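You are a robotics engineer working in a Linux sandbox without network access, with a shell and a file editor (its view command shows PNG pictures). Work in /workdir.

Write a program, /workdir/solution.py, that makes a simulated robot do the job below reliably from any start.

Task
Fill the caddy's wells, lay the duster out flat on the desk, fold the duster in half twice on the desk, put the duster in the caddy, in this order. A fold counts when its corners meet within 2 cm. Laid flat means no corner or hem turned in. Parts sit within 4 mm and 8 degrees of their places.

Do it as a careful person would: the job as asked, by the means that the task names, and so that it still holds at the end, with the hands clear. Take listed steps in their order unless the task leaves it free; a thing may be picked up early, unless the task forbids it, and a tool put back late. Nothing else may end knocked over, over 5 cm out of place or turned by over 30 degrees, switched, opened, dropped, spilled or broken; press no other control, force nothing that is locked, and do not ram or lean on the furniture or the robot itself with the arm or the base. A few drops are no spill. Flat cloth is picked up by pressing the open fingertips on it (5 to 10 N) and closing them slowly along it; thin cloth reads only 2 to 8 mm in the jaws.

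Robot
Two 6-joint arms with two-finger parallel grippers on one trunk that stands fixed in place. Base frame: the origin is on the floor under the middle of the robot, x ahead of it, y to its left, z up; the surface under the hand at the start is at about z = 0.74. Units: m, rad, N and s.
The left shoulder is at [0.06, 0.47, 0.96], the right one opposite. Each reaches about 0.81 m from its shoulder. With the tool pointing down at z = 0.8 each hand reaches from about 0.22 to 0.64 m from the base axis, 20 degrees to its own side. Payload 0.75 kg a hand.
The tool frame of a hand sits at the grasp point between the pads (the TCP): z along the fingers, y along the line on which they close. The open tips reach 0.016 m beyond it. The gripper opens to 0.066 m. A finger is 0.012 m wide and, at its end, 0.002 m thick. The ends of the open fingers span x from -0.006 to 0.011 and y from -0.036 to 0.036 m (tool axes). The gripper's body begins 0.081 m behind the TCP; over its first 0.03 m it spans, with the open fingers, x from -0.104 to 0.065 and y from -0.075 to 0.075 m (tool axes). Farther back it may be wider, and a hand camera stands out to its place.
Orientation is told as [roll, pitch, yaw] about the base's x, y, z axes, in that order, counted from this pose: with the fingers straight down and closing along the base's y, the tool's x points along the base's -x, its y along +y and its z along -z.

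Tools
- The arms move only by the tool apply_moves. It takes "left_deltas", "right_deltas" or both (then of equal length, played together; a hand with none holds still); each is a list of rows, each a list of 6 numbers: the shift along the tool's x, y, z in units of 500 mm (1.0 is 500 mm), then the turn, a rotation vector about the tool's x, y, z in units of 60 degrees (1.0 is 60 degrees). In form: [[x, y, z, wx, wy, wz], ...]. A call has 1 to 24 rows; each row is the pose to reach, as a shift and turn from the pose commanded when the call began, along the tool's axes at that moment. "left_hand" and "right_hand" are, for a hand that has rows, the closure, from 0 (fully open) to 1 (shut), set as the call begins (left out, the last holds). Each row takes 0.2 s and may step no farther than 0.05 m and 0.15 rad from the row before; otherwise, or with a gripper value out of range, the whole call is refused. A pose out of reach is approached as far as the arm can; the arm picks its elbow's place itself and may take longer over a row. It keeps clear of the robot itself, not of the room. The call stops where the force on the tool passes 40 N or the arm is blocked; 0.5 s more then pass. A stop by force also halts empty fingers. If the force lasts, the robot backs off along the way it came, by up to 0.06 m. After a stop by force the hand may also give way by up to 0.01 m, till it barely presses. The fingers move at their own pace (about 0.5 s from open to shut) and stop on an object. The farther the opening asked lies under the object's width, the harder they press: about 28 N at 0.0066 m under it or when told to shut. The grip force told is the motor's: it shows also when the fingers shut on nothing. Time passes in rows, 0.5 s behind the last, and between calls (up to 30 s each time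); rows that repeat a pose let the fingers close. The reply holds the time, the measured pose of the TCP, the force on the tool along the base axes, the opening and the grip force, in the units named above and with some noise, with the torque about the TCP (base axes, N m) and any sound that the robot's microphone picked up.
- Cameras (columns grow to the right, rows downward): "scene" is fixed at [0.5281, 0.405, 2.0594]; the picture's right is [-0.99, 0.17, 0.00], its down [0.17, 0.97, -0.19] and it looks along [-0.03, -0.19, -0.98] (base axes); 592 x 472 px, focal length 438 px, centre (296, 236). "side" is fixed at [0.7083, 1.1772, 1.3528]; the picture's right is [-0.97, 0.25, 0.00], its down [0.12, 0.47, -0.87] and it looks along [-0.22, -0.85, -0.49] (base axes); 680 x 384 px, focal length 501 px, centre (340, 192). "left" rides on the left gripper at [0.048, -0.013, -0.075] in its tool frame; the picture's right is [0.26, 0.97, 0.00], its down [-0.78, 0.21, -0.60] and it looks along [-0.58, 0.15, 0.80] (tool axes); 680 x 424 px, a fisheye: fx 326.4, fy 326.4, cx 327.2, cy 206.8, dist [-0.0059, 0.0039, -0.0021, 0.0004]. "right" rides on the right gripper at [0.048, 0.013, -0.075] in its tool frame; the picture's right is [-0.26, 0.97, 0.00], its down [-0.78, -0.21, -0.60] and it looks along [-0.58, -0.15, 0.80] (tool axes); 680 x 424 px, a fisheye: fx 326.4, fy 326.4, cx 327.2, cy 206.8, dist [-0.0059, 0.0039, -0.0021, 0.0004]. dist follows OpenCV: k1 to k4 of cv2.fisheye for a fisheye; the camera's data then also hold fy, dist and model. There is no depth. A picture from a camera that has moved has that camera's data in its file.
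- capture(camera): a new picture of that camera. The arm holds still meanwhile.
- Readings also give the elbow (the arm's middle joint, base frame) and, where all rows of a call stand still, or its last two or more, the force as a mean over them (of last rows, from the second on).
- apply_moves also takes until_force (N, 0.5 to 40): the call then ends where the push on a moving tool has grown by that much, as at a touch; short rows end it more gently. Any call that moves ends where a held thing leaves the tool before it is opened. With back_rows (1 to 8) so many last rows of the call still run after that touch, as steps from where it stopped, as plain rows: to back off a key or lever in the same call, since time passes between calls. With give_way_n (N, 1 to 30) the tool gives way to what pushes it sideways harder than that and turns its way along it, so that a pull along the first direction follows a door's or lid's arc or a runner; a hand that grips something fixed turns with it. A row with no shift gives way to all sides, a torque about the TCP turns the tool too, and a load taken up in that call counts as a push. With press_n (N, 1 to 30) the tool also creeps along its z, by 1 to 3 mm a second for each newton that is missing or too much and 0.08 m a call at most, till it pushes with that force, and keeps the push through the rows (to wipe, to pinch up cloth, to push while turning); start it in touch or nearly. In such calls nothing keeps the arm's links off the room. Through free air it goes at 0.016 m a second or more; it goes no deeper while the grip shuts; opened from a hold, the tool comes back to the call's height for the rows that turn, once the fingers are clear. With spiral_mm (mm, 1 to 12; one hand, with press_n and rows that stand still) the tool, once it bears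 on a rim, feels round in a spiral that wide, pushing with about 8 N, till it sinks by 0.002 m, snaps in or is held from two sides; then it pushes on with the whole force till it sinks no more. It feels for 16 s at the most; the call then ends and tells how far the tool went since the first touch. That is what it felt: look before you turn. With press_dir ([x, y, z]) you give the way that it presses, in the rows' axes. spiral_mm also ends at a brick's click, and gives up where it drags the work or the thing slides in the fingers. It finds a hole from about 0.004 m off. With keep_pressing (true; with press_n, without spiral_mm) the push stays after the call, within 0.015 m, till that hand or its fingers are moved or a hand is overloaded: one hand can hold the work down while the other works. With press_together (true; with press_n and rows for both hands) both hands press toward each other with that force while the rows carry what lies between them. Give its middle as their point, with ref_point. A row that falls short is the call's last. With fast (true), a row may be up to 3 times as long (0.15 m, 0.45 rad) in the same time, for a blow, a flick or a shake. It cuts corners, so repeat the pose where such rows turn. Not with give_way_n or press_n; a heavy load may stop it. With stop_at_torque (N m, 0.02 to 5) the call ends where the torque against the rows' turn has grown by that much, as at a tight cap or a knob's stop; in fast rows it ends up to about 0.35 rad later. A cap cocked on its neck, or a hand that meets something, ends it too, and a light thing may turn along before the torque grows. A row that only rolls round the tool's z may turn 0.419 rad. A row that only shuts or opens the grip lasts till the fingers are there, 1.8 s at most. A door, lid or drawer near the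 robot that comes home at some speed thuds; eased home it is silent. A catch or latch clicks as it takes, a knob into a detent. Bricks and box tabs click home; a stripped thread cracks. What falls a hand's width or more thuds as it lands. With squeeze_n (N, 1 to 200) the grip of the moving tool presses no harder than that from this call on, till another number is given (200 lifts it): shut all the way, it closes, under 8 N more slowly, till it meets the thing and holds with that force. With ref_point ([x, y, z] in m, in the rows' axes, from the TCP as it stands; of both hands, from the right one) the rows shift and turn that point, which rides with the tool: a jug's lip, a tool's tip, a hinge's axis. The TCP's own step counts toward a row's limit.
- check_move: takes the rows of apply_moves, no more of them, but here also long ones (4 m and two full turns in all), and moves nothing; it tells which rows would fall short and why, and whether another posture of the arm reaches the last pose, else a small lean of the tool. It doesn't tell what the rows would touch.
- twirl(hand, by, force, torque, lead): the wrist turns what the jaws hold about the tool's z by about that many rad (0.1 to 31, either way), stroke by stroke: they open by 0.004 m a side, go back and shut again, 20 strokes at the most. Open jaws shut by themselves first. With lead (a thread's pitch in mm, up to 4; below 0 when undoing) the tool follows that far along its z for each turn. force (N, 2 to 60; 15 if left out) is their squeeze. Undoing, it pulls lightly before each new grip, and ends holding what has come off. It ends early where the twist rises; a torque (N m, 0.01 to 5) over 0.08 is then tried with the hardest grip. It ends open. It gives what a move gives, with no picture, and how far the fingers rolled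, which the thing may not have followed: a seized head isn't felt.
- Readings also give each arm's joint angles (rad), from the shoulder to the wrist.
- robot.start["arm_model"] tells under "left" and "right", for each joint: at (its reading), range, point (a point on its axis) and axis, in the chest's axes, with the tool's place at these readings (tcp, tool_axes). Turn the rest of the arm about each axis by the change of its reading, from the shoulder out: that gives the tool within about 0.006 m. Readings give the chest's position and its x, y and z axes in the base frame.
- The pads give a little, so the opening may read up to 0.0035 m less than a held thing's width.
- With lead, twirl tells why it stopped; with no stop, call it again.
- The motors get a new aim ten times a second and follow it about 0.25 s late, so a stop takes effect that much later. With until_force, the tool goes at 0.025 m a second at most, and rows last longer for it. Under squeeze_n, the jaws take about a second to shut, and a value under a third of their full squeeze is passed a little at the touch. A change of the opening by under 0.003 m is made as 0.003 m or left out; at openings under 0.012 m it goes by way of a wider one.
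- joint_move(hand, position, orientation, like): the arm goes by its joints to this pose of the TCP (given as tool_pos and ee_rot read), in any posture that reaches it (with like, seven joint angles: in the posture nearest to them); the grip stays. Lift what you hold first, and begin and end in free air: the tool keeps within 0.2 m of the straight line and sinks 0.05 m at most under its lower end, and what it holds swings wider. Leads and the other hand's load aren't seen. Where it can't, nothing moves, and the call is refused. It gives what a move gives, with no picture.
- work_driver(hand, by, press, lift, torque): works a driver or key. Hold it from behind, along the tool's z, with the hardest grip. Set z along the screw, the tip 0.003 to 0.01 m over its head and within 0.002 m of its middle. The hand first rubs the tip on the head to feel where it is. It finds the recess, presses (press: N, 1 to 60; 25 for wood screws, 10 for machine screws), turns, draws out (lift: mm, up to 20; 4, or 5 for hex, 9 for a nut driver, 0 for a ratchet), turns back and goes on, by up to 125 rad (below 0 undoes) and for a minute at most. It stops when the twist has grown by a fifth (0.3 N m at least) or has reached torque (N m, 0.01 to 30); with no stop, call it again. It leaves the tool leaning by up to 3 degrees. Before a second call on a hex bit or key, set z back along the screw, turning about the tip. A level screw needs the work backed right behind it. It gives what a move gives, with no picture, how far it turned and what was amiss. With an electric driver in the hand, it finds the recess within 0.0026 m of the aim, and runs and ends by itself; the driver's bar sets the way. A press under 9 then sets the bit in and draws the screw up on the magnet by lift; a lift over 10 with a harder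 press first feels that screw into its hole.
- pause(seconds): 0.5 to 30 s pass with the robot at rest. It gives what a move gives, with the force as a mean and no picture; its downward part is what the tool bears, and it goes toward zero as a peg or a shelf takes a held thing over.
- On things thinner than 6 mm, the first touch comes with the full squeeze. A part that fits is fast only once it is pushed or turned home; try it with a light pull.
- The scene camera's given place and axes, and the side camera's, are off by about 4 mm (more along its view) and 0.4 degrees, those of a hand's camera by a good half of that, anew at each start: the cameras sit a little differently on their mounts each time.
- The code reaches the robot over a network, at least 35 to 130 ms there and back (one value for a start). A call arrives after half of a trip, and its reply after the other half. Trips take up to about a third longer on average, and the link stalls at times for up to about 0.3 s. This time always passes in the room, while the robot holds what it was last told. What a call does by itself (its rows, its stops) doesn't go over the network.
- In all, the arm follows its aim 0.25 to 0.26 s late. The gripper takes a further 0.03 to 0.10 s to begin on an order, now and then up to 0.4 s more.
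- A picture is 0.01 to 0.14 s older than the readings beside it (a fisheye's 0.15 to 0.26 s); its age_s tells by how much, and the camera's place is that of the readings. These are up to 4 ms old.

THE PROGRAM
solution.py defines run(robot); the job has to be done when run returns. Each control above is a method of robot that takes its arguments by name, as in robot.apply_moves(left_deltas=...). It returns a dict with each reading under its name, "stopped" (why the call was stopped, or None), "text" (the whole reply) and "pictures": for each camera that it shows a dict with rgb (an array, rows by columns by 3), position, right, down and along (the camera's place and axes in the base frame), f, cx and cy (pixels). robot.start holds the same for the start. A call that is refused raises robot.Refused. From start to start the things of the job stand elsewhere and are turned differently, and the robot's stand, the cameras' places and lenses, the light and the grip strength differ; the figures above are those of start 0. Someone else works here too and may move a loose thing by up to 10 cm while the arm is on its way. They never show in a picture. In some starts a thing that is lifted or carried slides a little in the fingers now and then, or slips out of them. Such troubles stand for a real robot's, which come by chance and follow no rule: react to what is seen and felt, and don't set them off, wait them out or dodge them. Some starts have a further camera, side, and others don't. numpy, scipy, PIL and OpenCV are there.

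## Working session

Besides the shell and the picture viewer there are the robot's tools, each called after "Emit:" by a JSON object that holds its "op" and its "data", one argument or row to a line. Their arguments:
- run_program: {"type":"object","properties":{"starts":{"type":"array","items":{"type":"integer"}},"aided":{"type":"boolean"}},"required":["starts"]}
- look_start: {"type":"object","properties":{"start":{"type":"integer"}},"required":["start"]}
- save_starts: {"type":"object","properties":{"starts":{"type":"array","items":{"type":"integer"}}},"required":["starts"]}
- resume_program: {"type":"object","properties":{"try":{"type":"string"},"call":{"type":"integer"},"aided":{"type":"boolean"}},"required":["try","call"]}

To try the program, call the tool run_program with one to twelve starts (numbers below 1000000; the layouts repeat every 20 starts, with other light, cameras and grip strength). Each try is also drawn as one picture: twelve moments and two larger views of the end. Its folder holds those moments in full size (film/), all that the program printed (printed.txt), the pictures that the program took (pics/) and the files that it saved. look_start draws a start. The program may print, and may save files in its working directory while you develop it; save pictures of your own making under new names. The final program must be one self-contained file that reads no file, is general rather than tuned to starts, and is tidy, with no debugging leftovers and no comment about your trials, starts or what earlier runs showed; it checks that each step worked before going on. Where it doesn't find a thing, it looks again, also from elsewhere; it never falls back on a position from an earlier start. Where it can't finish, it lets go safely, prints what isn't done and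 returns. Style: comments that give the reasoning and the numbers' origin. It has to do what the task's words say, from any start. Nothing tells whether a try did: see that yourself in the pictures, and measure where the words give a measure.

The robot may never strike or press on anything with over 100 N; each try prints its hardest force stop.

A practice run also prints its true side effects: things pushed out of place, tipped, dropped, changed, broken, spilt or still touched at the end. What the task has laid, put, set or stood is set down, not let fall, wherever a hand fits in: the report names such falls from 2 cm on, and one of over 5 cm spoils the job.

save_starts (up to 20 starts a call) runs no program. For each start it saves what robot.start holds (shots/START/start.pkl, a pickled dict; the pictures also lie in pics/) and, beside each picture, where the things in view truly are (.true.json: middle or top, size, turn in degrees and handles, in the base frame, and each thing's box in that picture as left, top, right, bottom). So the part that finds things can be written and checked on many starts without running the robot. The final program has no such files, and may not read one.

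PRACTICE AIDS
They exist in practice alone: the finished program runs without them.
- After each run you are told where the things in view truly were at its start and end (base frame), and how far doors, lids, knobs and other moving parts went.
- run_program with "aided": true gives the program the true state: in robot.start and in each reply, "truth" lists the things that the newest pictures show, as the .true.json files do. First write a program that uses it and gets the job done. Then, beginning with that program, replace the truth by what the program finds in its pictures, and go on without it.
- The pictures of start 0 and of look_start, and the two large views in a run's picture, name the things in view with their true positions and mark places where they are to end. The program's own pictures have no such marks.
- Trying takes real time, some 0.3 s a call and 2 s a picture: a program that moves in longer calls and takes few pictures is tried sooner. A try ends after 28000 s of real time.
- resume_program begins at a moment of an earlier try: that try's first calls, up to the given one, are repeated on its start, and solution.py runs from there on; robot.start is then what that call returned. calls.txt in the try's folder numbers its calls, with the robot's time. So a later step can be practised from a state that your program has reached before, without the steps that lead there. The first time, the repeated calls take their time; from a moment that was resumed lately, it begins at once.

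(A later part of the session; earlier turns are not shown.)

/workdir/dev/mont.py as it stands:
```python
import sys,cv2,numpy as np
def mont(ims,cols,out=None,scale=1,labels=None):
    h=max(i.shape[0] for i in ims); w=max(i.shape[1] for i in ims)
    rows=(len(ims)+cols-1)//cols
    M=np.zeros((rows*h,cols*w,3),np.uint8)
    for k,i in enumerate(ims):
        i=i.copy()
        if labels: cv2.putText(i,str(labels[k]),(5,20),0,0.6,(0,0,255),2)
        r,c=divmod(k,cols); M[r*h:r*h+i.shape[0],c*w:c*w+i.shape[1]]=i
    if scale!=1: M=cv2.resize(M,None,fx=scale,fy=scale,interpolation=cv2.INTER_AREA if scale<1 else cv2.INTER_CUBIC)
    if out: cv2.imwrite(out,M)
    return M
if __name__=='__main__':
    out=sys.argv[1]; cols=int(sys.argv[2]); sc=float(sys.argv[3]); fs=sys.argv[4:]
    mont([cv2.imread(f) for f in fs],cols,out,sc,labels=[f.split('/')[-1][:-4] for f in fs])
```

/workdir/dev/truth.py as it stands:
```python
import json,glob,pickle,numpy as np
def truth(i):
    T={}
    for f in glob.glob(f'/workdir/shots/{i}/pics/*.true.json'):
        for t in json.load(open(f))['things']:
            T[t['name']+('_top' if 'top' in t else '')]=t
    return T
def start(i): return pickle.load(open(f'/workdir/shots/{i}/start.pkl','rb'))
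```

View /workdir/dev/a.png

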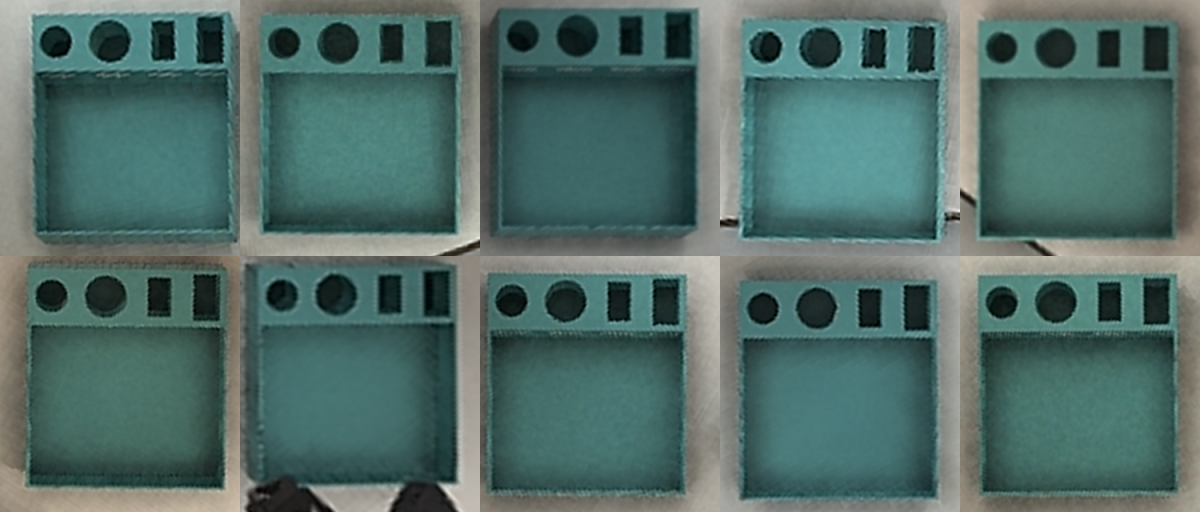

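```bash
cd /workdir
cat > dev/probe_lib.py <<'E'
import numpy as np, pickle, time, cv2
from scipy.spatial.transform import Rotation as Rot
R0=np.diag([-1.,1,-1])
def rpy2R(r): return Rot.from_euler('xyz',r).as_matrix()@R0
def R2rpy(R): return Rot.from_matrix(R@R0).as_euler('xyz')
def rv(v): return Rot.from_rotvec(v).as_matrix()
def toolR(yaw,tilt=0,roll=0):
    return rv([0,0,yaw])@rv([0,-tilt,0])@R0@rv([0,0,roll])
class P:
    def __init__(s,robot):
        s.r=robot; s.last=robot.start; s.log=[('start',None,robot.start)]
    def call(s,name,**k):
        t=time.time()
        try: o=getattr(s.r,name)(**k)
        except s.r.Refused as e:
            print('refused',name,e); return None
        s.log.append((name,k,o))
        if 'left_tool_pos' in o: s.last=o
        s.dt=time.time()-t
        return o
    def pose(s,h): return np.array(s.last[h+'_tool_pos']),rpy2R(s.last[h+'_ee_rot'])
    def rows(s,h,p,R,step=0.04,n=None):
        p0,Rm=s.pose(h)
        if R is None: R=Rm
        d=Rm.T@(np.array(p)-p0); w=Rot.from_matrix(Rm.T@R).as_rotvec()
        n=n or max(1,int(np.ceil(max(np.linalg.norm(d)/step,np.linalg.norm(w)/0.14))))
        return [list(np.r_[d*k/n/0.5,w*k/n/np.radians(60)]) for k in range(1,n+1)]
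    def go(s,h,p,R=None,step=0.04,**k):
        while True:
            rows=s.rows(h,p,R,step)
            o=s.call('apply_moves',**{h+'_deltas':rows[:24]},**k)
            if len(rows)<=24 or o is None or o['stopped']: return o
    def grip(s,h,c,n=2,**k):
        return s.call('apply_moves',**{h+'_deltas':[[0]*6]*n,h+'_hand':c},**k)
    def save(s,name): pickle.dump(s.log,open(name,'wb'))
E
cat > dev/exp1.py <<'E'
def run(robot):
    b=P(robot)
    T={t['name']+('_top' if 'top' in t else ''):t for t in robot.start['truth']}
    c=np.array(T['caddy']['centre'])
    print(robot.start['truth'])
    o=b.go('right',[0.4,-0.25,1.0],toolR(0.3)); print(b.dt,o.keys(),o['pictures'].keys()); print(o['text'])
    o=b.call('capture',camera='right'); print(b.dt,o.keys(),o['text'])
    o=b.call('check_move',right_deltas=b.rows('right',[0.8,-0.1,0.85],toolR(0.3),n=3)); print(b.dt,o)
    rng=np.random.default_rng(0)
    for k in range(22):
        az=rng.uniform(-np.pi*.9,np.pi*.9) if k>7 else rng.uniform(-.6,.9)
        tilt=rng.uniform(-0.1,0.55)
        rad=np.arctan2(c[1]+0.47,c[0]-0.06)
        R=rv([0,0,rad])@rv([0,-tilt*(k>7),0])@rv([0,0,az-rad])@R0
        look=R@np.array([-0.58,-0.15,0.8]); look=R@np.array([-0.35,-0.1,0.93])
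        h=rng.uniform(0.2,0.3)
        cam=c+np.r_[rng.uniform(-.04,.04,2),0.02]-look*h/-look[2]
        p=cam-R@np.array([0.048,0.013,-0.075])
        p[2]=max(p[2],0.92)
        d=p-0.2*R[:,2]-[0.06,-0.47,0.96]
        if np.linalg.norm(d)>0.58: p-=np.r_[d[:2],0]*(1-0.56/np.linalg.norm(d))*1.2
        o=b.call('joint_move',hand='right',position=list(p),orientation=list(R2rpy(R)))
        if o is None: continue
        pm,Rm=b.pose('right')
        print(k,'%.2f'%b.dt,o['t'],np.round((pm-p)*1000,1),np.round(np.degrees(Rot.from_matrix(Rm@R.T).as_rotvec()),2),o['right_joint angles'],o['right_force'],o['stopped'])
        b.call('capture',camera='right')
        if k in(2,9): b.call('capture',camera='scene');b.call('capture',camera='side')
    for cl in (0.25,0.5,0.75,1.0):
        o=b.grip('right',cl); print(o['right_width'],o['right_grip_force']); b.call('capture',camera='right')
    b.save('log.pkl')
E
cat dev/probe_lib.py dev/exp1.py > solution.py
```

```text
(no output)
```

Emit:
{"op": "run_program", "data": {
  "starts": [1],
  "aided": true
}}

```text
start 1: the program ran to its end; ended at 50 s after 59 calls; force stops 0; side effects: none; picture: runs/002_start1/film.png
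truly, at the start (base frame, m): caddy middle [0.543, -0.214, 0.76], turned -20.0 degrees; polish bottle middle [0.307, -0.236, 0.797], turned -46.0 degrees; pot brush middle [0.32, -0.347, 0.776], turned -39.0 degrees; pumice block middle [0.33, -0.064, 0.775], turned -124.0 degrees; dry sponge middle [0.422, 0.044, 0.782], turned 104.0 degrees; duster middle [0.443, 0.437, 0.763], its own corners [[0.571, 0.45, 0.761], [0.499, 0.502, 0.743], [0.386, 0.389, 0.743], [0.489, 0.311, 0.743]], 28% lying open; desk top [0.599, 0.19, 0.74], turned 90.0 degrees; caddy top [0.532, -0.246, 0.745], turned -20.0 degrees
truly, at the end (base frame, m): caddy middle [0.543, -0.214, 0.76], turned -20.0 degrees; polish bottle middle [0.307, -0.236, 0.797], turned -46.0 degrees; pot brush middle [0.32, -0.347, 0.776], turned -39.0 degrees; pumice block middle [0.33, -0.064, 0.775], turned -124.0 degrees; dry sponge middle [0.422, 0.044, 0.782], turned 104.0 degrees; duster middle [0.443, 0.437, 0.763], its own corners [[0.571, 0.45, 0.761], [0.499, 0.502, 0.743], [0.386, 0.389, 0.743], [0.489, 0.311, 0.743]], 28% lying open; desk top [0.599, 0.19, 0.74], turned 90.0 degrees; caddy top [0.532, -0.246, 0.745], turned -20.0 degrees
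-0.216] [-14.4, -8.3, -4.2] None
2 0.97 5.7 [  1.7  -0.4 -19.1] [-1.64  2.28  0.13] [0.579, 0.419, 0.0, 1.281, -0.002, 1.491, -0.047] [13.1, 8.7, 2.7] None
3 1.28 7.7 [-2.3 -1.3 -7. ] [-0.68  1.02  0.32] [0.579, 0.572, 0.0, 1.091, 0.0, 1.499, 0.911] [-14.9, -8.5, -3.4] None
4 0.76 8.9 [-1.  -2.1 -7.8] [-0.57  0.82  0.38] [0.586, 0.6, 0.0, 1.004, 0.0, 1.557, 1.138] [-13.9, -9.5, -5.2] None
5 0.99 10.3 [-1.4 -0.5 -8.2] [-0.6   0.93 -0.37] [0.586, 0.63, 0.0, 0.848, 0.002, 1.682, 0.618] [-16.8, -10.2, -6.9] None
6 0.95 11.7 [-1.5  0.6 -2.9] [-0.09  0.46 -0.38] [0.499, 0.677, 0.0, 1.025, 0.003, 1.449, 0.072] [2.4, 2.8, 3.8] None
7 1.24 13.2 [  0.6  -1.8 -26.9] [-1.55  2.64  0.13] [0.529, 0.604, 0.0, 0.991, 0.0, 1.602, 0.66] [0.2, -0.7, -6.3] None
8 1.58 14.8 [ -0.2  -0.7 -17.7] [-1.11  2.32 -0.35] [0.529, 0.33, 0.0, 1.487, -0.002, 1.26, 0.131] [12.1, 8.2, 1.0] None
9 1.86 17.1 [-2.1 -0.2 -7.5] [-0.47  0.94 -0.17] [0.463, 0.546, 0.0, 1.112, 0.0, 1.456, -1.744] [-14.6, -6.5, -3.7] None
10 1.24 18.8 [  1.    1.1 -18. ] [-0.9   2.21  0.49] [0.391, 0.349, 0.0, 1.374, 0.005, 1.405, -1.243] [13.5, 5.1, 2.4] None
11 2.87 22.6 [-2.9 -2.3 -7.5] [-0.6   1.08  0.19] [0.483, 0.466, 0.0, 1.22, 0.002, 1.283, 2.456] [-12.0, -6.6, -2.6] None
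12 1.52 24.6 [-2.3 -1.9 -8.3] [-0.48  0.96 -0.47] [0.513, 0.665, 0.0, 1.065, 0.0, 1.401, 1.061] [-14.8, -8.6, -2.1] None
13 1.59 26.8 [  1.9   1.6 -18.2] [-0.82  1.87 -0.03] [0.408, 0.347, 0.0, 1.354, 0.002, 1.447, -0.565] [13.3, 6.7, 0.0] None
14 1.49 28.7 [ 0.6 -0.8 -9.5] [-0.82  1.56 -0.09] [0.438, -0.201, 0.0, 2.164, 0.033, 0.707, -0.312] [9.1, 3.3, 2.2] None
15 1.58 30.7 [-2.1 -2.1 -7.1] [-0.52  0.89  0.15] [0.614, 0.209, 0.0, 1.503, -0.038, 1.145, 1.045] [-9.1, -7.5, -4.6] None
16 1.82 33.3 [-1.   1.2 -2.3] [-0.16  0.43 -0.13] [0.367, 0.288, 0.0, 1.517, 0.028, 1.124, -1.1] [1.9, 0.7, 3.9] None
17 1.31 34.9 [ 1.4  0.4 -9.1] [-0.8   1.47  0.06] [0.428, -0.195, 0.0, 1.997, 0.021, 1.011, -0.908] [9.0, 2.8, 2.7] None
18 1.53 36.9 [-5.2 -3.7 -7.6] [-0.6   1.4  -0.32] [0.438, 0.307, 0.0, 1.752, 0.04, 0.579, -2.002] [-9.2, -4.0, 1.5] None
19 1.68 39.1 [-1.8  0.7 -7.3] [-0.32  0.69  0.21] [0.396, 0.536, 0.0, 1.011, -0.002, 1.613, -2.192] [-15.1, -5.7, -4.6] None
20 2.65 42.2 [-1.2 -1.  -4.9] [-0.6   0.77 -0.04] [0.518, 0.562, 0.0, 1.011, -0.002, 1.536, 0.63] [-4.8, -2.1, 0.9] None
21 1.91 43.9 [  0.8   0.4 -14.4] [-1.46  1.91 -0.43] [0.679, 0.136, 0.0, 1.632, -0.038, 1.234, 0.473] [9.5, 7.1, 2.1] None
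0.0499 0.0
0.0331 0.0
0.0172 0.1
0.0 25.3
```

```bash
cd /workdir; ls runs/002_start1 runs/002_start1/*/ | head -80 | tr '\n' ' '; head -c 6000 runs/002_start1/printed.txt | tail -c 4400; head -5 runs/002_start1/calls.txt | cut -c1-300
```

```text
runs/002_start1: calls.txt film film.png log.pkl pics printed.txt solution.py  runs/002_start1/film/: 00_0s.png 01_6s.png 02_6s.png 03_12s.png 04_17s.png 05_17s.png 06_23s.png 07_29s.png 08_35s.png 09_42s.png 10_48s.png 11_50s.png  runs/002_start1/pics/: 000_left.json 000_left.png 000_right.json 000_right.png 000_scene.json 000_scene.png 000_side.json 000_side.png 002_right.json 002_right.png 005_right.json 005_right.png 007_right.json 007_right.png 010_right.json 010_right.png 011_scene.json 011_scene.png 012_side.json 012_side.png 014_right.json 014_right.png 016_right.json 016_right.png 018_right.json 018_right.png 021_right.json 021_right.png 023_right.json 023_right.png 025_right.json 025_right.png 028_right.json 028_right.png 029_scene.json 029_scene.png 030_side.json 030_side.png 032_right.json 032_right.png 035_right.json 035_right.png 037_right.json 037_right.png 039_right.json 039_right.png 042_right.json 042_right.png 044_right.json 044_right.png 046_right.json 046_right.png 049_right.json 049_right.png 051_right.json 051_right.png ]) dict_keys([])
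t: 1.4
left_tool_pos: [0.2644, 0.1203, 1.0826]
left_ee_rot: [0.011, 0.007, 0.0]
left_force: [1.8, -3.2, 2.7]
left_ft_torque: [0.25, 0.17, 0.01]
left_width: 0.0659
left_grip_force: 0.2
left_joint angles: [1.042, 0.171, 0.0, 1.276, 0.0, 1.707, 1.04]
left_elbow: [0.115, 0.375, 1.2449]
right_tool_pos: [0.4014, -0.248, 0.9928]
right_ee_rot: [0.0, 0.019, 0.296]
right_force: [10.4, 7.9, 2.2]
right_ft_torque: [-0.17, 0.27, 0.03]
right_width: 0.0659
right_grip_force: 0.1
right_joint angles: [0.574, 0.19, 0.0, 1.55, 0.005, 1.419, 0.276]
right_elbow: [0.157, -0.4069, 1.2431]
right joints allow a turn about the tool's z of: [2.793, -3.316]
chest position: [0.0002, -0.0001, 0.96]
chest axes: [[1.0, 0.0, 0.0], [0.0, 1.0, 0.0], [0.0, 0.0, 1.0]]
2.0414812564849854 dict_keys(['stopped', 'text', 'taken', 'truth', 'pictures']) taken
0.2878999710083008 {'stopped': None, 'text': 'right hand would fall short: row 2, 3 (row 2: the arm is stretched; short by 0.115 m and 0.0 rad; no clear posture reaches the last pose from here)', 'right hand would fall short': 'row 2, 3 (row 2: the arm is stretched; short by 0.115 m and 0.0 rad; no clear posture reaches the last pose from here)', 'truth': [{'name': 'caddy', 'centre': [0.543, -0.214, 0.76], 'size': [0.25, 0.276, 0.04], 'yaw': -20.0, 'tilt': 0, 'foot_top_z': [0.74, 0.78]}, {'name': 'polish bottle', 'centre': [0.307, -0.236, 0.797], 'size': [0.038, 0.038, 0.114], 'yaw': -46.0, 'tilt': 0, 'foot_top_z': [0.74, 0.854]}, {'name': 'pot brush', 'centre': [0.32, -0.347, 0.776], 'size': [0.05, 0.05, 0.073], 'yaw': -39.0, 'tilt': 0, 'foot_top_z': [0.74, 0.813]}, {'name': 'pumice block', 'centre': [0.33, -0.064, 0.775], 'size': [0.026, 0.046, 0.07], 'yaw': -124.0, 'tilt': 0, 'foot_top_z': [0.74, 0.81]}, {'name': 'dry sponge', 'centre': [0.422, 0.044, 0.782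], 'size': [0.03, 0.055, 0.085], 'yaw': 104.0, 'tilt': 0, 'foot_top_z': [0.74, 0.825]}, {'name': 'duster', 'centre': [0.443, 0.437, 0.763], 'corners': [[0.324, 0.456, 0.748], [0.489, 0.311, 0.743], [0.571, 0.45, 0.761], [0.361, 0.493, 0.764]], 'top_z': 0.805, 'own_corners': [[0.571, 0.45, 0.761], [0.499, 0.502, 0.743], [0.386, 0.389, 0.743], [0.489, 0.311, 0.743]], 'lies_open': 0.28}, {'name': 'desk', 'top': [0.599, 0.19, 0.74], 'size': [1.18, 0.68], 'yaw': 90.0}, {'name': 'caddy', 'top': [0.532, -0.246, 0.745], 'size': [0.238, 0.196], 'yaw': -20.0}], 'pictures': {}}
0 1.43 3.0 [-4.  -3.9 -6.6] [-0.78  1.3  -0.48] [0.592, 0.552, 0.0, 1.258, 0.002, 1.358, 0.243] [-11.2, -8.2, -0.6] None
1 1.35 4.4 [-2.2  0.6 -7.7] [-0.51  1.02 -0.24] [0.548, 0.572, 0.0, 1.033, 0.002, 1.557, -0.216] [-14.4, -8.3, -4.2] None
2 0.97 5.7 [  1.7  -0.4 -19.1] [-1.64  2.28  0.13] [0.579, 0.419, 0.0, 1.281, -0.002, 1.491, -0.047] [13.1, 8.7, 2.7] None
3 1.28 7.7 [-2.3 -1.3 -7. ] [-0.68  1.02  0.32] [0.579, 0.572, 0.0, 1.091, 0.0, 1.499, 0.911] [-14.9, -8.5, -3.4] None
4 0.76 8.9 [-1.  -2.1 -7.8] [-0.57  0.82  0.38] [0.586, 0.6, 0.0, 1.004, 0.0, 1.557, 1.138] [-13.9, -9.5, -5.2] None
5 0.99 10.3 [-1.4 -0.5 -8.2] [-0.6   0.93 -0.37] [0.586, 0.63, 0.0, 0.848, 0.002, 1.682, 0.618] [-16.8, -10.2, -6.9] None
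6 0.95 11.7 [-1.5  0.6 -2.9] [-0.09  0.46 -0.38] [0.499, 0.677, 0.0, 1.025, 0.003, 1.449, 0.072] [2.4, 2.8, 3.8] None
7 1.24 13.2 [  0.6  -1.8 -26.9] [-1.55  2.64  0.13] [0.529, 0.604, 0.0, 0.991, 0.0, 1.602, 0.66] [0.2, -0.7, -6.3] None
8 1.58 14.8 [ -0.2  -0.7 -17.7] [-1.11  2.32 -0.35] [0.529, 0.33, 0.0, 1.487, -0.002, 1.26, 0.131] [12.1, 8.2, 1.0] None
9 1.86 17.1 [-2.1 -0.2 -7.5] [-0.47  0.94 -0.17] [0.463, 0.546, 0.0, 1.112, 0.0, 1.456, -1.744] [-14.6, -6.5, -3.7] None
10 1.24 18.8 [  1.    1.1 -18. ] [-0.9   2.21  0.49] [0.391, 0.349, 0.0, 1.374, 0.005, 1.405, -1.243] [13.5, 5.1, 2.4] None
11 2.87 22.6 [-2.9 -2.3 -7.5] [-0.6   1.08  0.19] [0.483, 0.466, 0.0, 1.22, 0.002, 1.283, 2.456] [-12.0, -6.6, -2.6] None
12 1.52 24.6 [-2.3 -1.9 -8.3] [-0.48  0.96 -0.47] [0.513, 0.665, 0.0, 1.065, 0.0, 1.401, 1.061] [-14.8, -8.6, -2.1] None
13 1.59 26.8 [  1.9   1.6 -18.2] [-0.82  1.87 -0.03] [0.408, 0.347, 0.0, 1.354, 0.002, 1.447, -0.565] [13.3, 6.7, 0.0] None
14 1.49 28.7 [ 0.6 -0.8 -9.5] [-0.82  1.56 -0.09] [0.438, -0.201, 0.0, 2.164, 0.033, 0.707, -0.312] [9.1, 3.3, 2.2] None
15 1.58 30.7 [-2.1 -2.1 -7.1] [-0.52  0.89  0.15] [0.614, 0.209, 0.0, 1.503, -0.038, 1.145, 1.045] [-9.1, -7.5, -4.6] None
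16 1.82 33.3 [-1.   1.2 -2.3] [-0.16  0.43 -0.13] [0.367, 0.288, 0.0, 1 1.4 s apply_moves
2 1.6 s capture
3 1.7 s check_move
4 3.0 s joint_move
5 3.2 s capture
```

View /workdir/runs/002_start1/film.png

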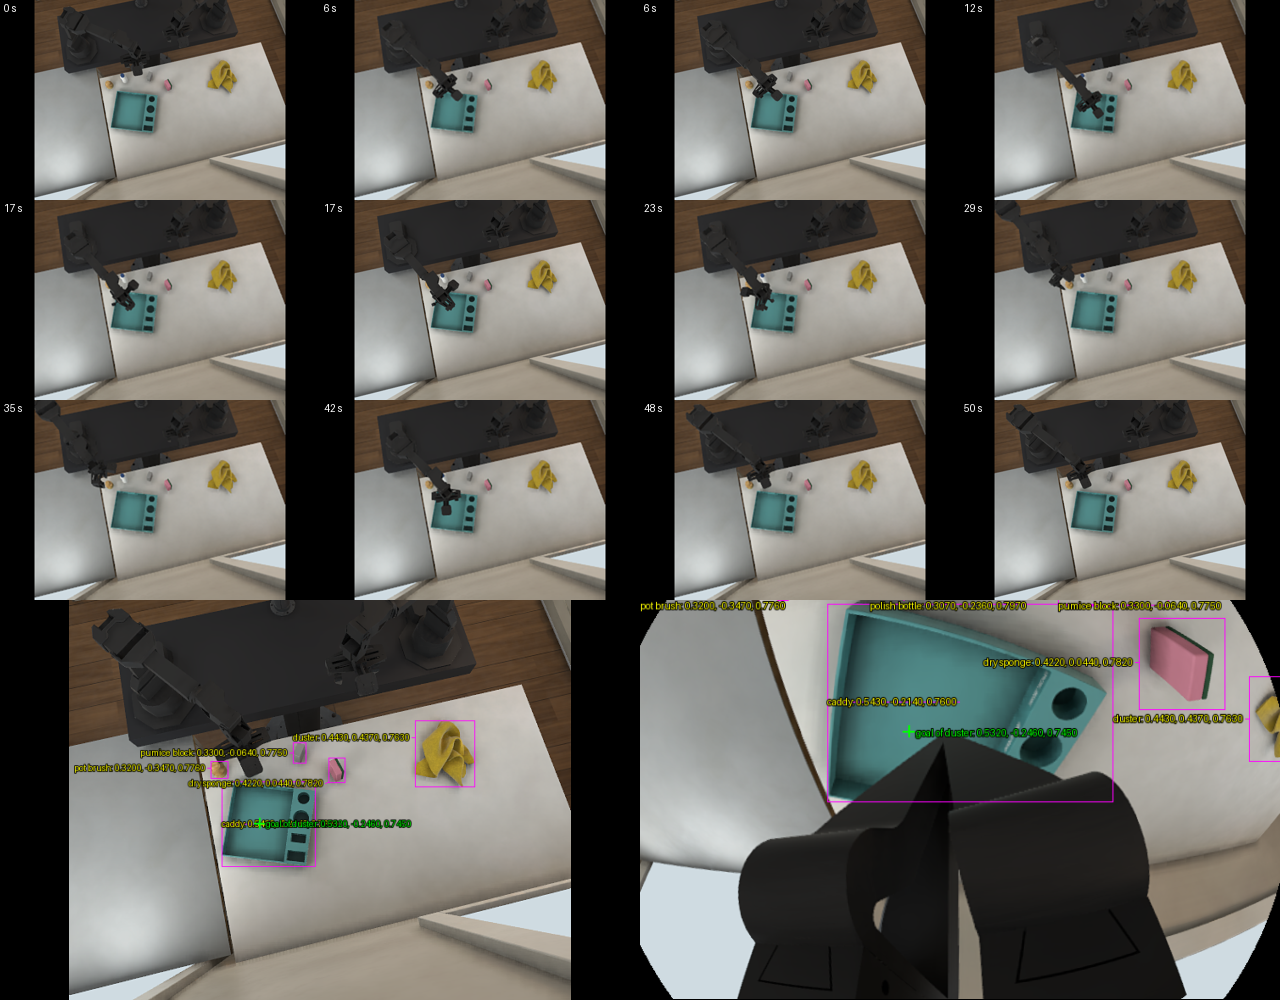

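```bash
cd /workdir; cat > dev/vis0.py <<'E'
import numpy as np, cv2, pickle
from scipy.spatial.transform import Rotation as Rot
def rv(v): return Rot.from_rotvec(v).as_matrix()
class Cam:
    def __init__(s,d):
        s.rgb=d['rgb']; s.p=np.array(d['position'],float)
        M=np.array([d['right'],d['down'],d['along']],float).T
        u,_,vt=np.linalg.svd(M); s.R=u@vt
        s.f=d['f']; s.fy=d.get('fy',s.f); s.c=np.array([d['cx'],d['cy']],float)-0.5; s.k=d.get('dist'); s.fish=d.get('model')=='fisheye'
    def proj(s,P,R=None,p=None):
        X=(np.asarray(P)-(s.p if p is None else p))@(s.R if R is None else R)
        if s.fish:
            r=np.hypot(X[...,0],X[...,1])+1e-12; t=np.arctan2(r,X[...,2]); t2=t*t; k=s.k
            g=t*(1+t2*(k[0]+t2*(k[1]+t2*(k[2]+t2*k[3]))))/r
        else: g=1/X[...,2]
        return X[...,:2]*g[...,None]*[s.f,s.fy]+s.c
E
python3 - <<'E'
import sys; sys.path.insert(0,'dev')
from vis0 import *
from mont import mont
L=pickle.load(open('runs/002_start1/log.pkl','rb'))
cams=[Cam(o['pictures']['right']) for n,k,o in L if n=='capture' and 'right' in o['pictures']]
c=np.array([0.543,-0.214,0]); Rc=rv([0,0,np.radians(-20)])
ims=[]
for cam in cams[1:23:2][:9]:
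    im=cam.rgb[:,:,::-1].copy()
    q=np.array([[-1,-1],[1,-1],[1,1],[-1,1],[-1,-1]])*[.125,.138]
    for a,b in zip(q[:-1],q[1:]):
        t=np.linspace(0,1,20)[:,None]; P=np.c_[a+(b-a)*t,np.full(20,.78)]@Rc.T+c
        cv2.polylines(im,[np.round(cam.proj(P)*8).astype(np.int32)],False,(0,0,255),1,cv2.LINE_AA,3)
    ims.append(im)
mont(ims,3,'dev/a.png',0.85,list(range(1,23,2)))
E
```

```text
(no output)
```

View /workdir/dev/a.png

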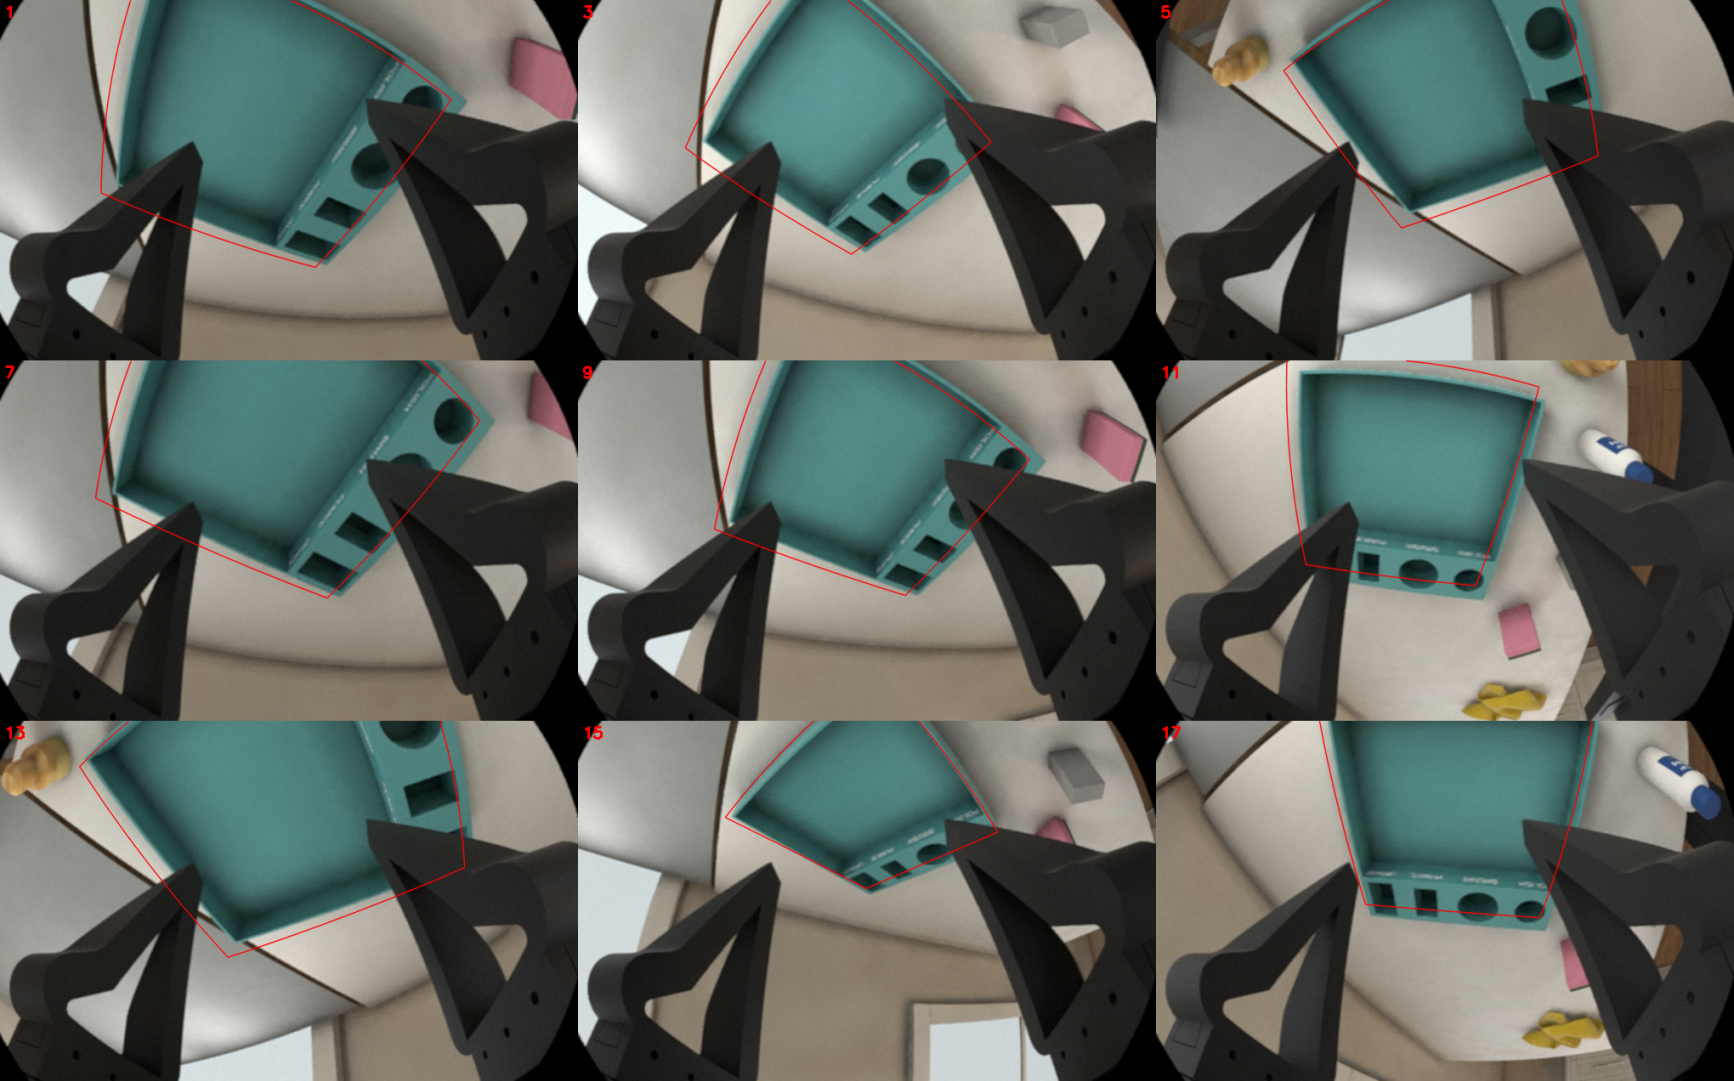

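```bash
cd /workdir; cat > dev/exp2.py <<'E'
def run(robot):
    b=P(robot)
    def tr(o=None):
        o=o or b.call('capture',camera='scene')
        return {t['name']+('_top' if 'top' in t else ''):t for t in o['truth']}
    def st(tag,h):
        o=b.last; print(tag,'t',o['t'],'dt %.1f'%b.dt,o[h+'_tool_pos'],o[h+'_force'],'w',o[h+'_width'],o[h+'_grip_force'],o['stopped'])
    def settle(h,p,R,n=2):
        for i in range(n): b.go(h,p,R)
    T=tr(robot.start)
    d=T['duster']; c=np.array(d['centre']); k=np.array(d['own_corners'][3])
    u=(c-k)[:2]; u/=np.linalg.norm(u)
    g=k[:2]+u*0.02
    a=np.arctan2(u[1],u[0]); yaw=(a+np.pi/2)%np.pi-np.pi/2
    R=toolR(yaw)
    settle('left',[*g,0.85],R); st('above','left'); b.call('capture',camera='left')
    settle('left',[*g,0.775],R); st('above','left'); b.call('capture',camera='left')
    b.call('apply_moves',left_deltas=[[0]*6]*8,press_n=6); st('press','left'); print(b.last['text'][-300:])
    for cl in (0.3,0.6,1.0):
        b.call('apply_moves',left_deltas=[[0]*6]*3,press_n=6,left_hand=cl); st('close','left')
    b.call('capture',camera='left')
    b.go('left',[*g,0.85],R); st('lift','left'); b.call('capture',camera='left'); b.call('capture',camera='side')
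    b.go('left',[0.43,0.35,1.2],R); st('lift','left'); b.call('capture',camera='left'); b.call('capture',camera='side'); print(tr()['duster'])
    b.go('left',[0.4,0.62,1.0],R); st('lay','left'); b.call('capture',camera='side')
    b.go('left',[0.45,0.25,0.79],R,step=0.03); st('lay','left')
    b.grip('left',0); b.go('left',[0.3,0.3,1.0],R); b.call('capture',camera='side');b.call('capture',camera='left'); print(tr()['duster'])
    # caddy
    cc=np.array(T['caddy']['centre']); Rc=rv([0,0,np.radians(T['caddy']['yaw'])])
    p=cc+Rc@[-0.07,-0.09,0]
    R=toolR(0.3)
    b.grip('right',1)
    settle('right',[p[0],p[1],0.9],R); settle('right',[p[0],p[1],0.778],R); st('in','right')
    for i in range(4):
        b.go('right',b.pose('right')[0]+Rc@[0,-0.02,0],R,step=0.005); st('push','right'); print(tr()['caddy'])
    b.go('right',[p[0],p[1],0.95],R)
    b.save('log.pkl')
E
cat dev/probe_lib.py dev/exp2.py > solution.py
```

```text
(no output)
```

Emit:
{"op": "run_program", "data": {
  "starts": [1],
  "aided": true
}}

```text
start 1: the program ran to its end; ended at 45 s after 40 calls; force stops 1, the hardest at 40 N; side effects: none; picture: runs/003_start1/film.png
truly, at the start (base frame, m): caddy middle [0.543, -0.214, 0.76], turned -20.0 degrees; polish bottle middle [0.307, -0.236, 0.797], turned -46.0 degrees; pot brush middle [0.32, -0.347, 0.776], turned -39.0 degrees; pumice block middle [0.33, -0.064, 0.775], turned -124.0 degrees; dry sponge middle [0.422, 0.044, 0.782], turned 104.0 degrees; duster middle [0.443, 0.437, 0.763], its own corners [[0.571, 0.45, 0.761], [0.499, 0.502, 0.743], [0.386, 0.389, 0.743], [0.489, 0.311, 0.743]], 28% lying open; desk top [0.599, 0.19, 0.74], turned 90.0 degrees; caddy top [0.532, -0.246, 0.745], turned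 -20.0 degrees
truly, at the end (base frame, m): caddy middle [0.551, -0.258, 0.76], turned -16.0 degrees; polish bottle middle [0.307, -0.236, 0.797], turned -46.0 degrees; pot brush middle [0.32, -0.347, 0.776], turned -39.0 degrees; pumice block middle [0.33, -0.064, 0.775], turned -124.0 degrees; dry sponge middle [0.422, 0.044, 0.782], turned 104.0 degrees; duster middle [0.41, 0.451, 0.754], its own corners [[0.463, 0.529, 0.754], [0.396, 0.483, 0.743], [0.441, 0.527, 0.743], [0.434, 0.23, 0.75]], 42% lying open; desk top [0.599, 0.19, 0.74], turned 90.0 degrees; caddy top [0.542, -0.291, 0.745], turned -16.0 degrees
0.902, 0.272, 0.0, 1.342, 0.002, 1.539, 0.901]
right_elbow: [0.1461, -0.3611, 1.233]
left joints allow a turn about the tool's z of: [2.094, -3.84]
chest position: [-0.0001, -0.0002, 0.96]
chest axes: [[1.0, 0.0, 0.0004], [0.0, 1.0, 0.0001], [-0.0004, -0.0001, 1.0]]
close t 8.8 dt 3.7 [0.4794, 0.3291, 0.7562] [-0.1, -0.7, 4.8] w 0.0441 3.4 stopped in row 1 (left hand): the force on the tool passed its limit at 40 N (the readings are from after the stop); the commanded pose is now the measured one
close t 10.7 dt 6.9 [0.4805, 0.3292, 0.7561] [-10.6, 4.7, 14.6] w 0.0261 3.0 None
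close t 13.8 dt 11.9 [0.4795, 0.3278, 0.756] [-11.7, 2.5, 11.0] w 0.0031 33.3 None
lift t 15.2 dt 4.3 [0.4767, 0.3329, 0.8299] [-2.5, 0.7, -6.6] w 0.0031 33.3 None
lift t 18.2 dt 11.7 [0.4239, 0.3537, 1.212] [-13.1, 3.3, -13.1] w 0.0031 32.8 None
{'name': 'duster', 'centre': [0.405, 0.395, 1.016], 'corners': [[0.334, 0.351, 0.91], [0.389, 0.318, 0.986], [0.465, 0.467, 0.901], [0.435, 0.484, 0.873]], 'top_z': 1.226, 'own_corners': [[0.441, 0.417, 0.947], [0.4, 0.45, 0.814], [0.373, 0.317, 0.959], [0.43, 0.335, 1.22]], 'lies_open': 0.14}
lay t 21.1 dt 7.8 [0.4026, 0.6166, 1.0049] [2.2, 0.0, 4.5] w 0.0031 33.4 None
lay t 24.9 dt 9.4 [0.4448, 0.2577, 0.785] [-8.7, 5.8, 2.5] w 0.0031 33.4 None
{'name': 'duster', 'centre': [0.41, 0.451, 0.754], 'corners': [[0.283, 0.517, 0.753], [0.434, 0.23, 0.75], [0.448, 0.255, 0.754], [0.445, 0.589, 0.753]], 'top_z': 0.781, 'own_corners': [[0.463, 0.529, 0.754], [0.396, 0.483, 0.743], [0.441, 0.527, 0.743], [0.434, 0.23, 0.75]], 'lies_open': 0.42}
in t 36.4 dt 1.4 [0.4487, -0.2774, 0.7804] [-3.5, -5.5, 9.5] w 0.0 24.4 None
push t 38.0 dt 1.6 [0.4422, -0.2927, 0.7743] [12.6, 4.6, 3.2] w 0.0 24.7 None
{'name': 'caddy', 'centre': [0.582, -0.23, 0.76], 'size': [0.25, 0.276, 0.04], 'yaw': -22.0, 'tilt': 0, 'foot_top_z': [0.74, 0.78]}
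push t 39.9 dt 2.3 [0.4324, -0.3054, 0.7728] [14.0, 10.4, 1.8] w 0.0 24.2 None
{'name': 'caddy', 'centre': [0.575, -0.235, 0.76], 'size': [0.25, 0.276, 0.04], 'yaw': -22.0, 'tilt': 0, 'foot_top_z': [0.74, 0.78]}
push t 41.7 dt 2.0 [0.4252, -0.3239, 0.7738] [13.6, 9.5, 3.0] w 0.0 25.0 None
{'name': 'caddy', 'centre': [0.564, -0.247, 0.76], 'size': [0.25, 0.276, 0.04], 'yaw': -20.0, 'tilt': 0, 'foot_top_z': [0.74, 0.78]}
push t 43.5 dt 1.6 [0.4191, -0.3416, 0.7741] [10.8, 10.5, 5.3] w 0.0 24.1 None
{'name': 'caddy', 'centre': [0.553, -0.256, 0.76], 'size': [0.25, 0.276, 0.04], 'yaw': -16.0, 'tilt': 0, 'foot_top_z': [0.74, 0.78]}
```

```bash
cd /workdir; head -8 runs/003_start1/printed.txt | cut -c1-300; grep -n -i "press\|above" runs/003_start1/printed.txt | cut -c1-300; ls runs/003_start1/pics/*.png | xargs -n1 basename | tr '\n' ' '; python3 dev/mont.py dev/a.png 3 0.85 $(ls runs/003_start1/pics/*.png | grep -v 000_ | head -12)
```

```text
above t 3.5 dt 1.0 [0.4832, 0.3288, 0.8497] [-10.8, 2.7, 1.5] w 0.0659 0.1 None
above t 5.5 dt 1.1 [0.4853, 0.3308, 0.774] [2.5, -0.5, 2.8] w 0.0659 0.1 None
press t 7.9 dt 5.0 [0.4836, 0.3317, 0.7562] [-1.9, 1.8, 18.9] w 0.0659 0.0 None
p_force: 0.1
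right_joint angles: [0.902, 0.272, 0.0, 1.342, 0.002, 1.539, 0.901]
right_elbow: [0.1461, -0.3611, 1.233]
left joints allow a turn about the tool's z of: [2.094, -3.84]
chest position: [-0.0001, -0.0002, 0.96]
1:above t 3.5 dt 1.0 [0.4832, 0.3288, 0.8497] [-10.8, 2.7, 1.5] w 0.0659 0.1 None
2:above t 5.5 dt 1.1 [0.4853, 0.3308, 0.774] [2.5, -0.5, 2.8] w 0.0659 0.1 None
3:press t 7.9 dt 5.0 [0.4836, 0.3317, 0.7562] [-1.9, 1.8, 18.9] w 0.0659 0.0 None
000_left.png 000_right.png 000_scene.png 000_side.png 003_left.png 007_left.png 013_left.png 015_left.png 016_side.png 019_left.png 020_side.png 021_scene.png 023_side.png 028_side.png 029_left.png 030_scene.png 038_scene.png 040_scene.png 042_scene.png 044_scene.png 
```

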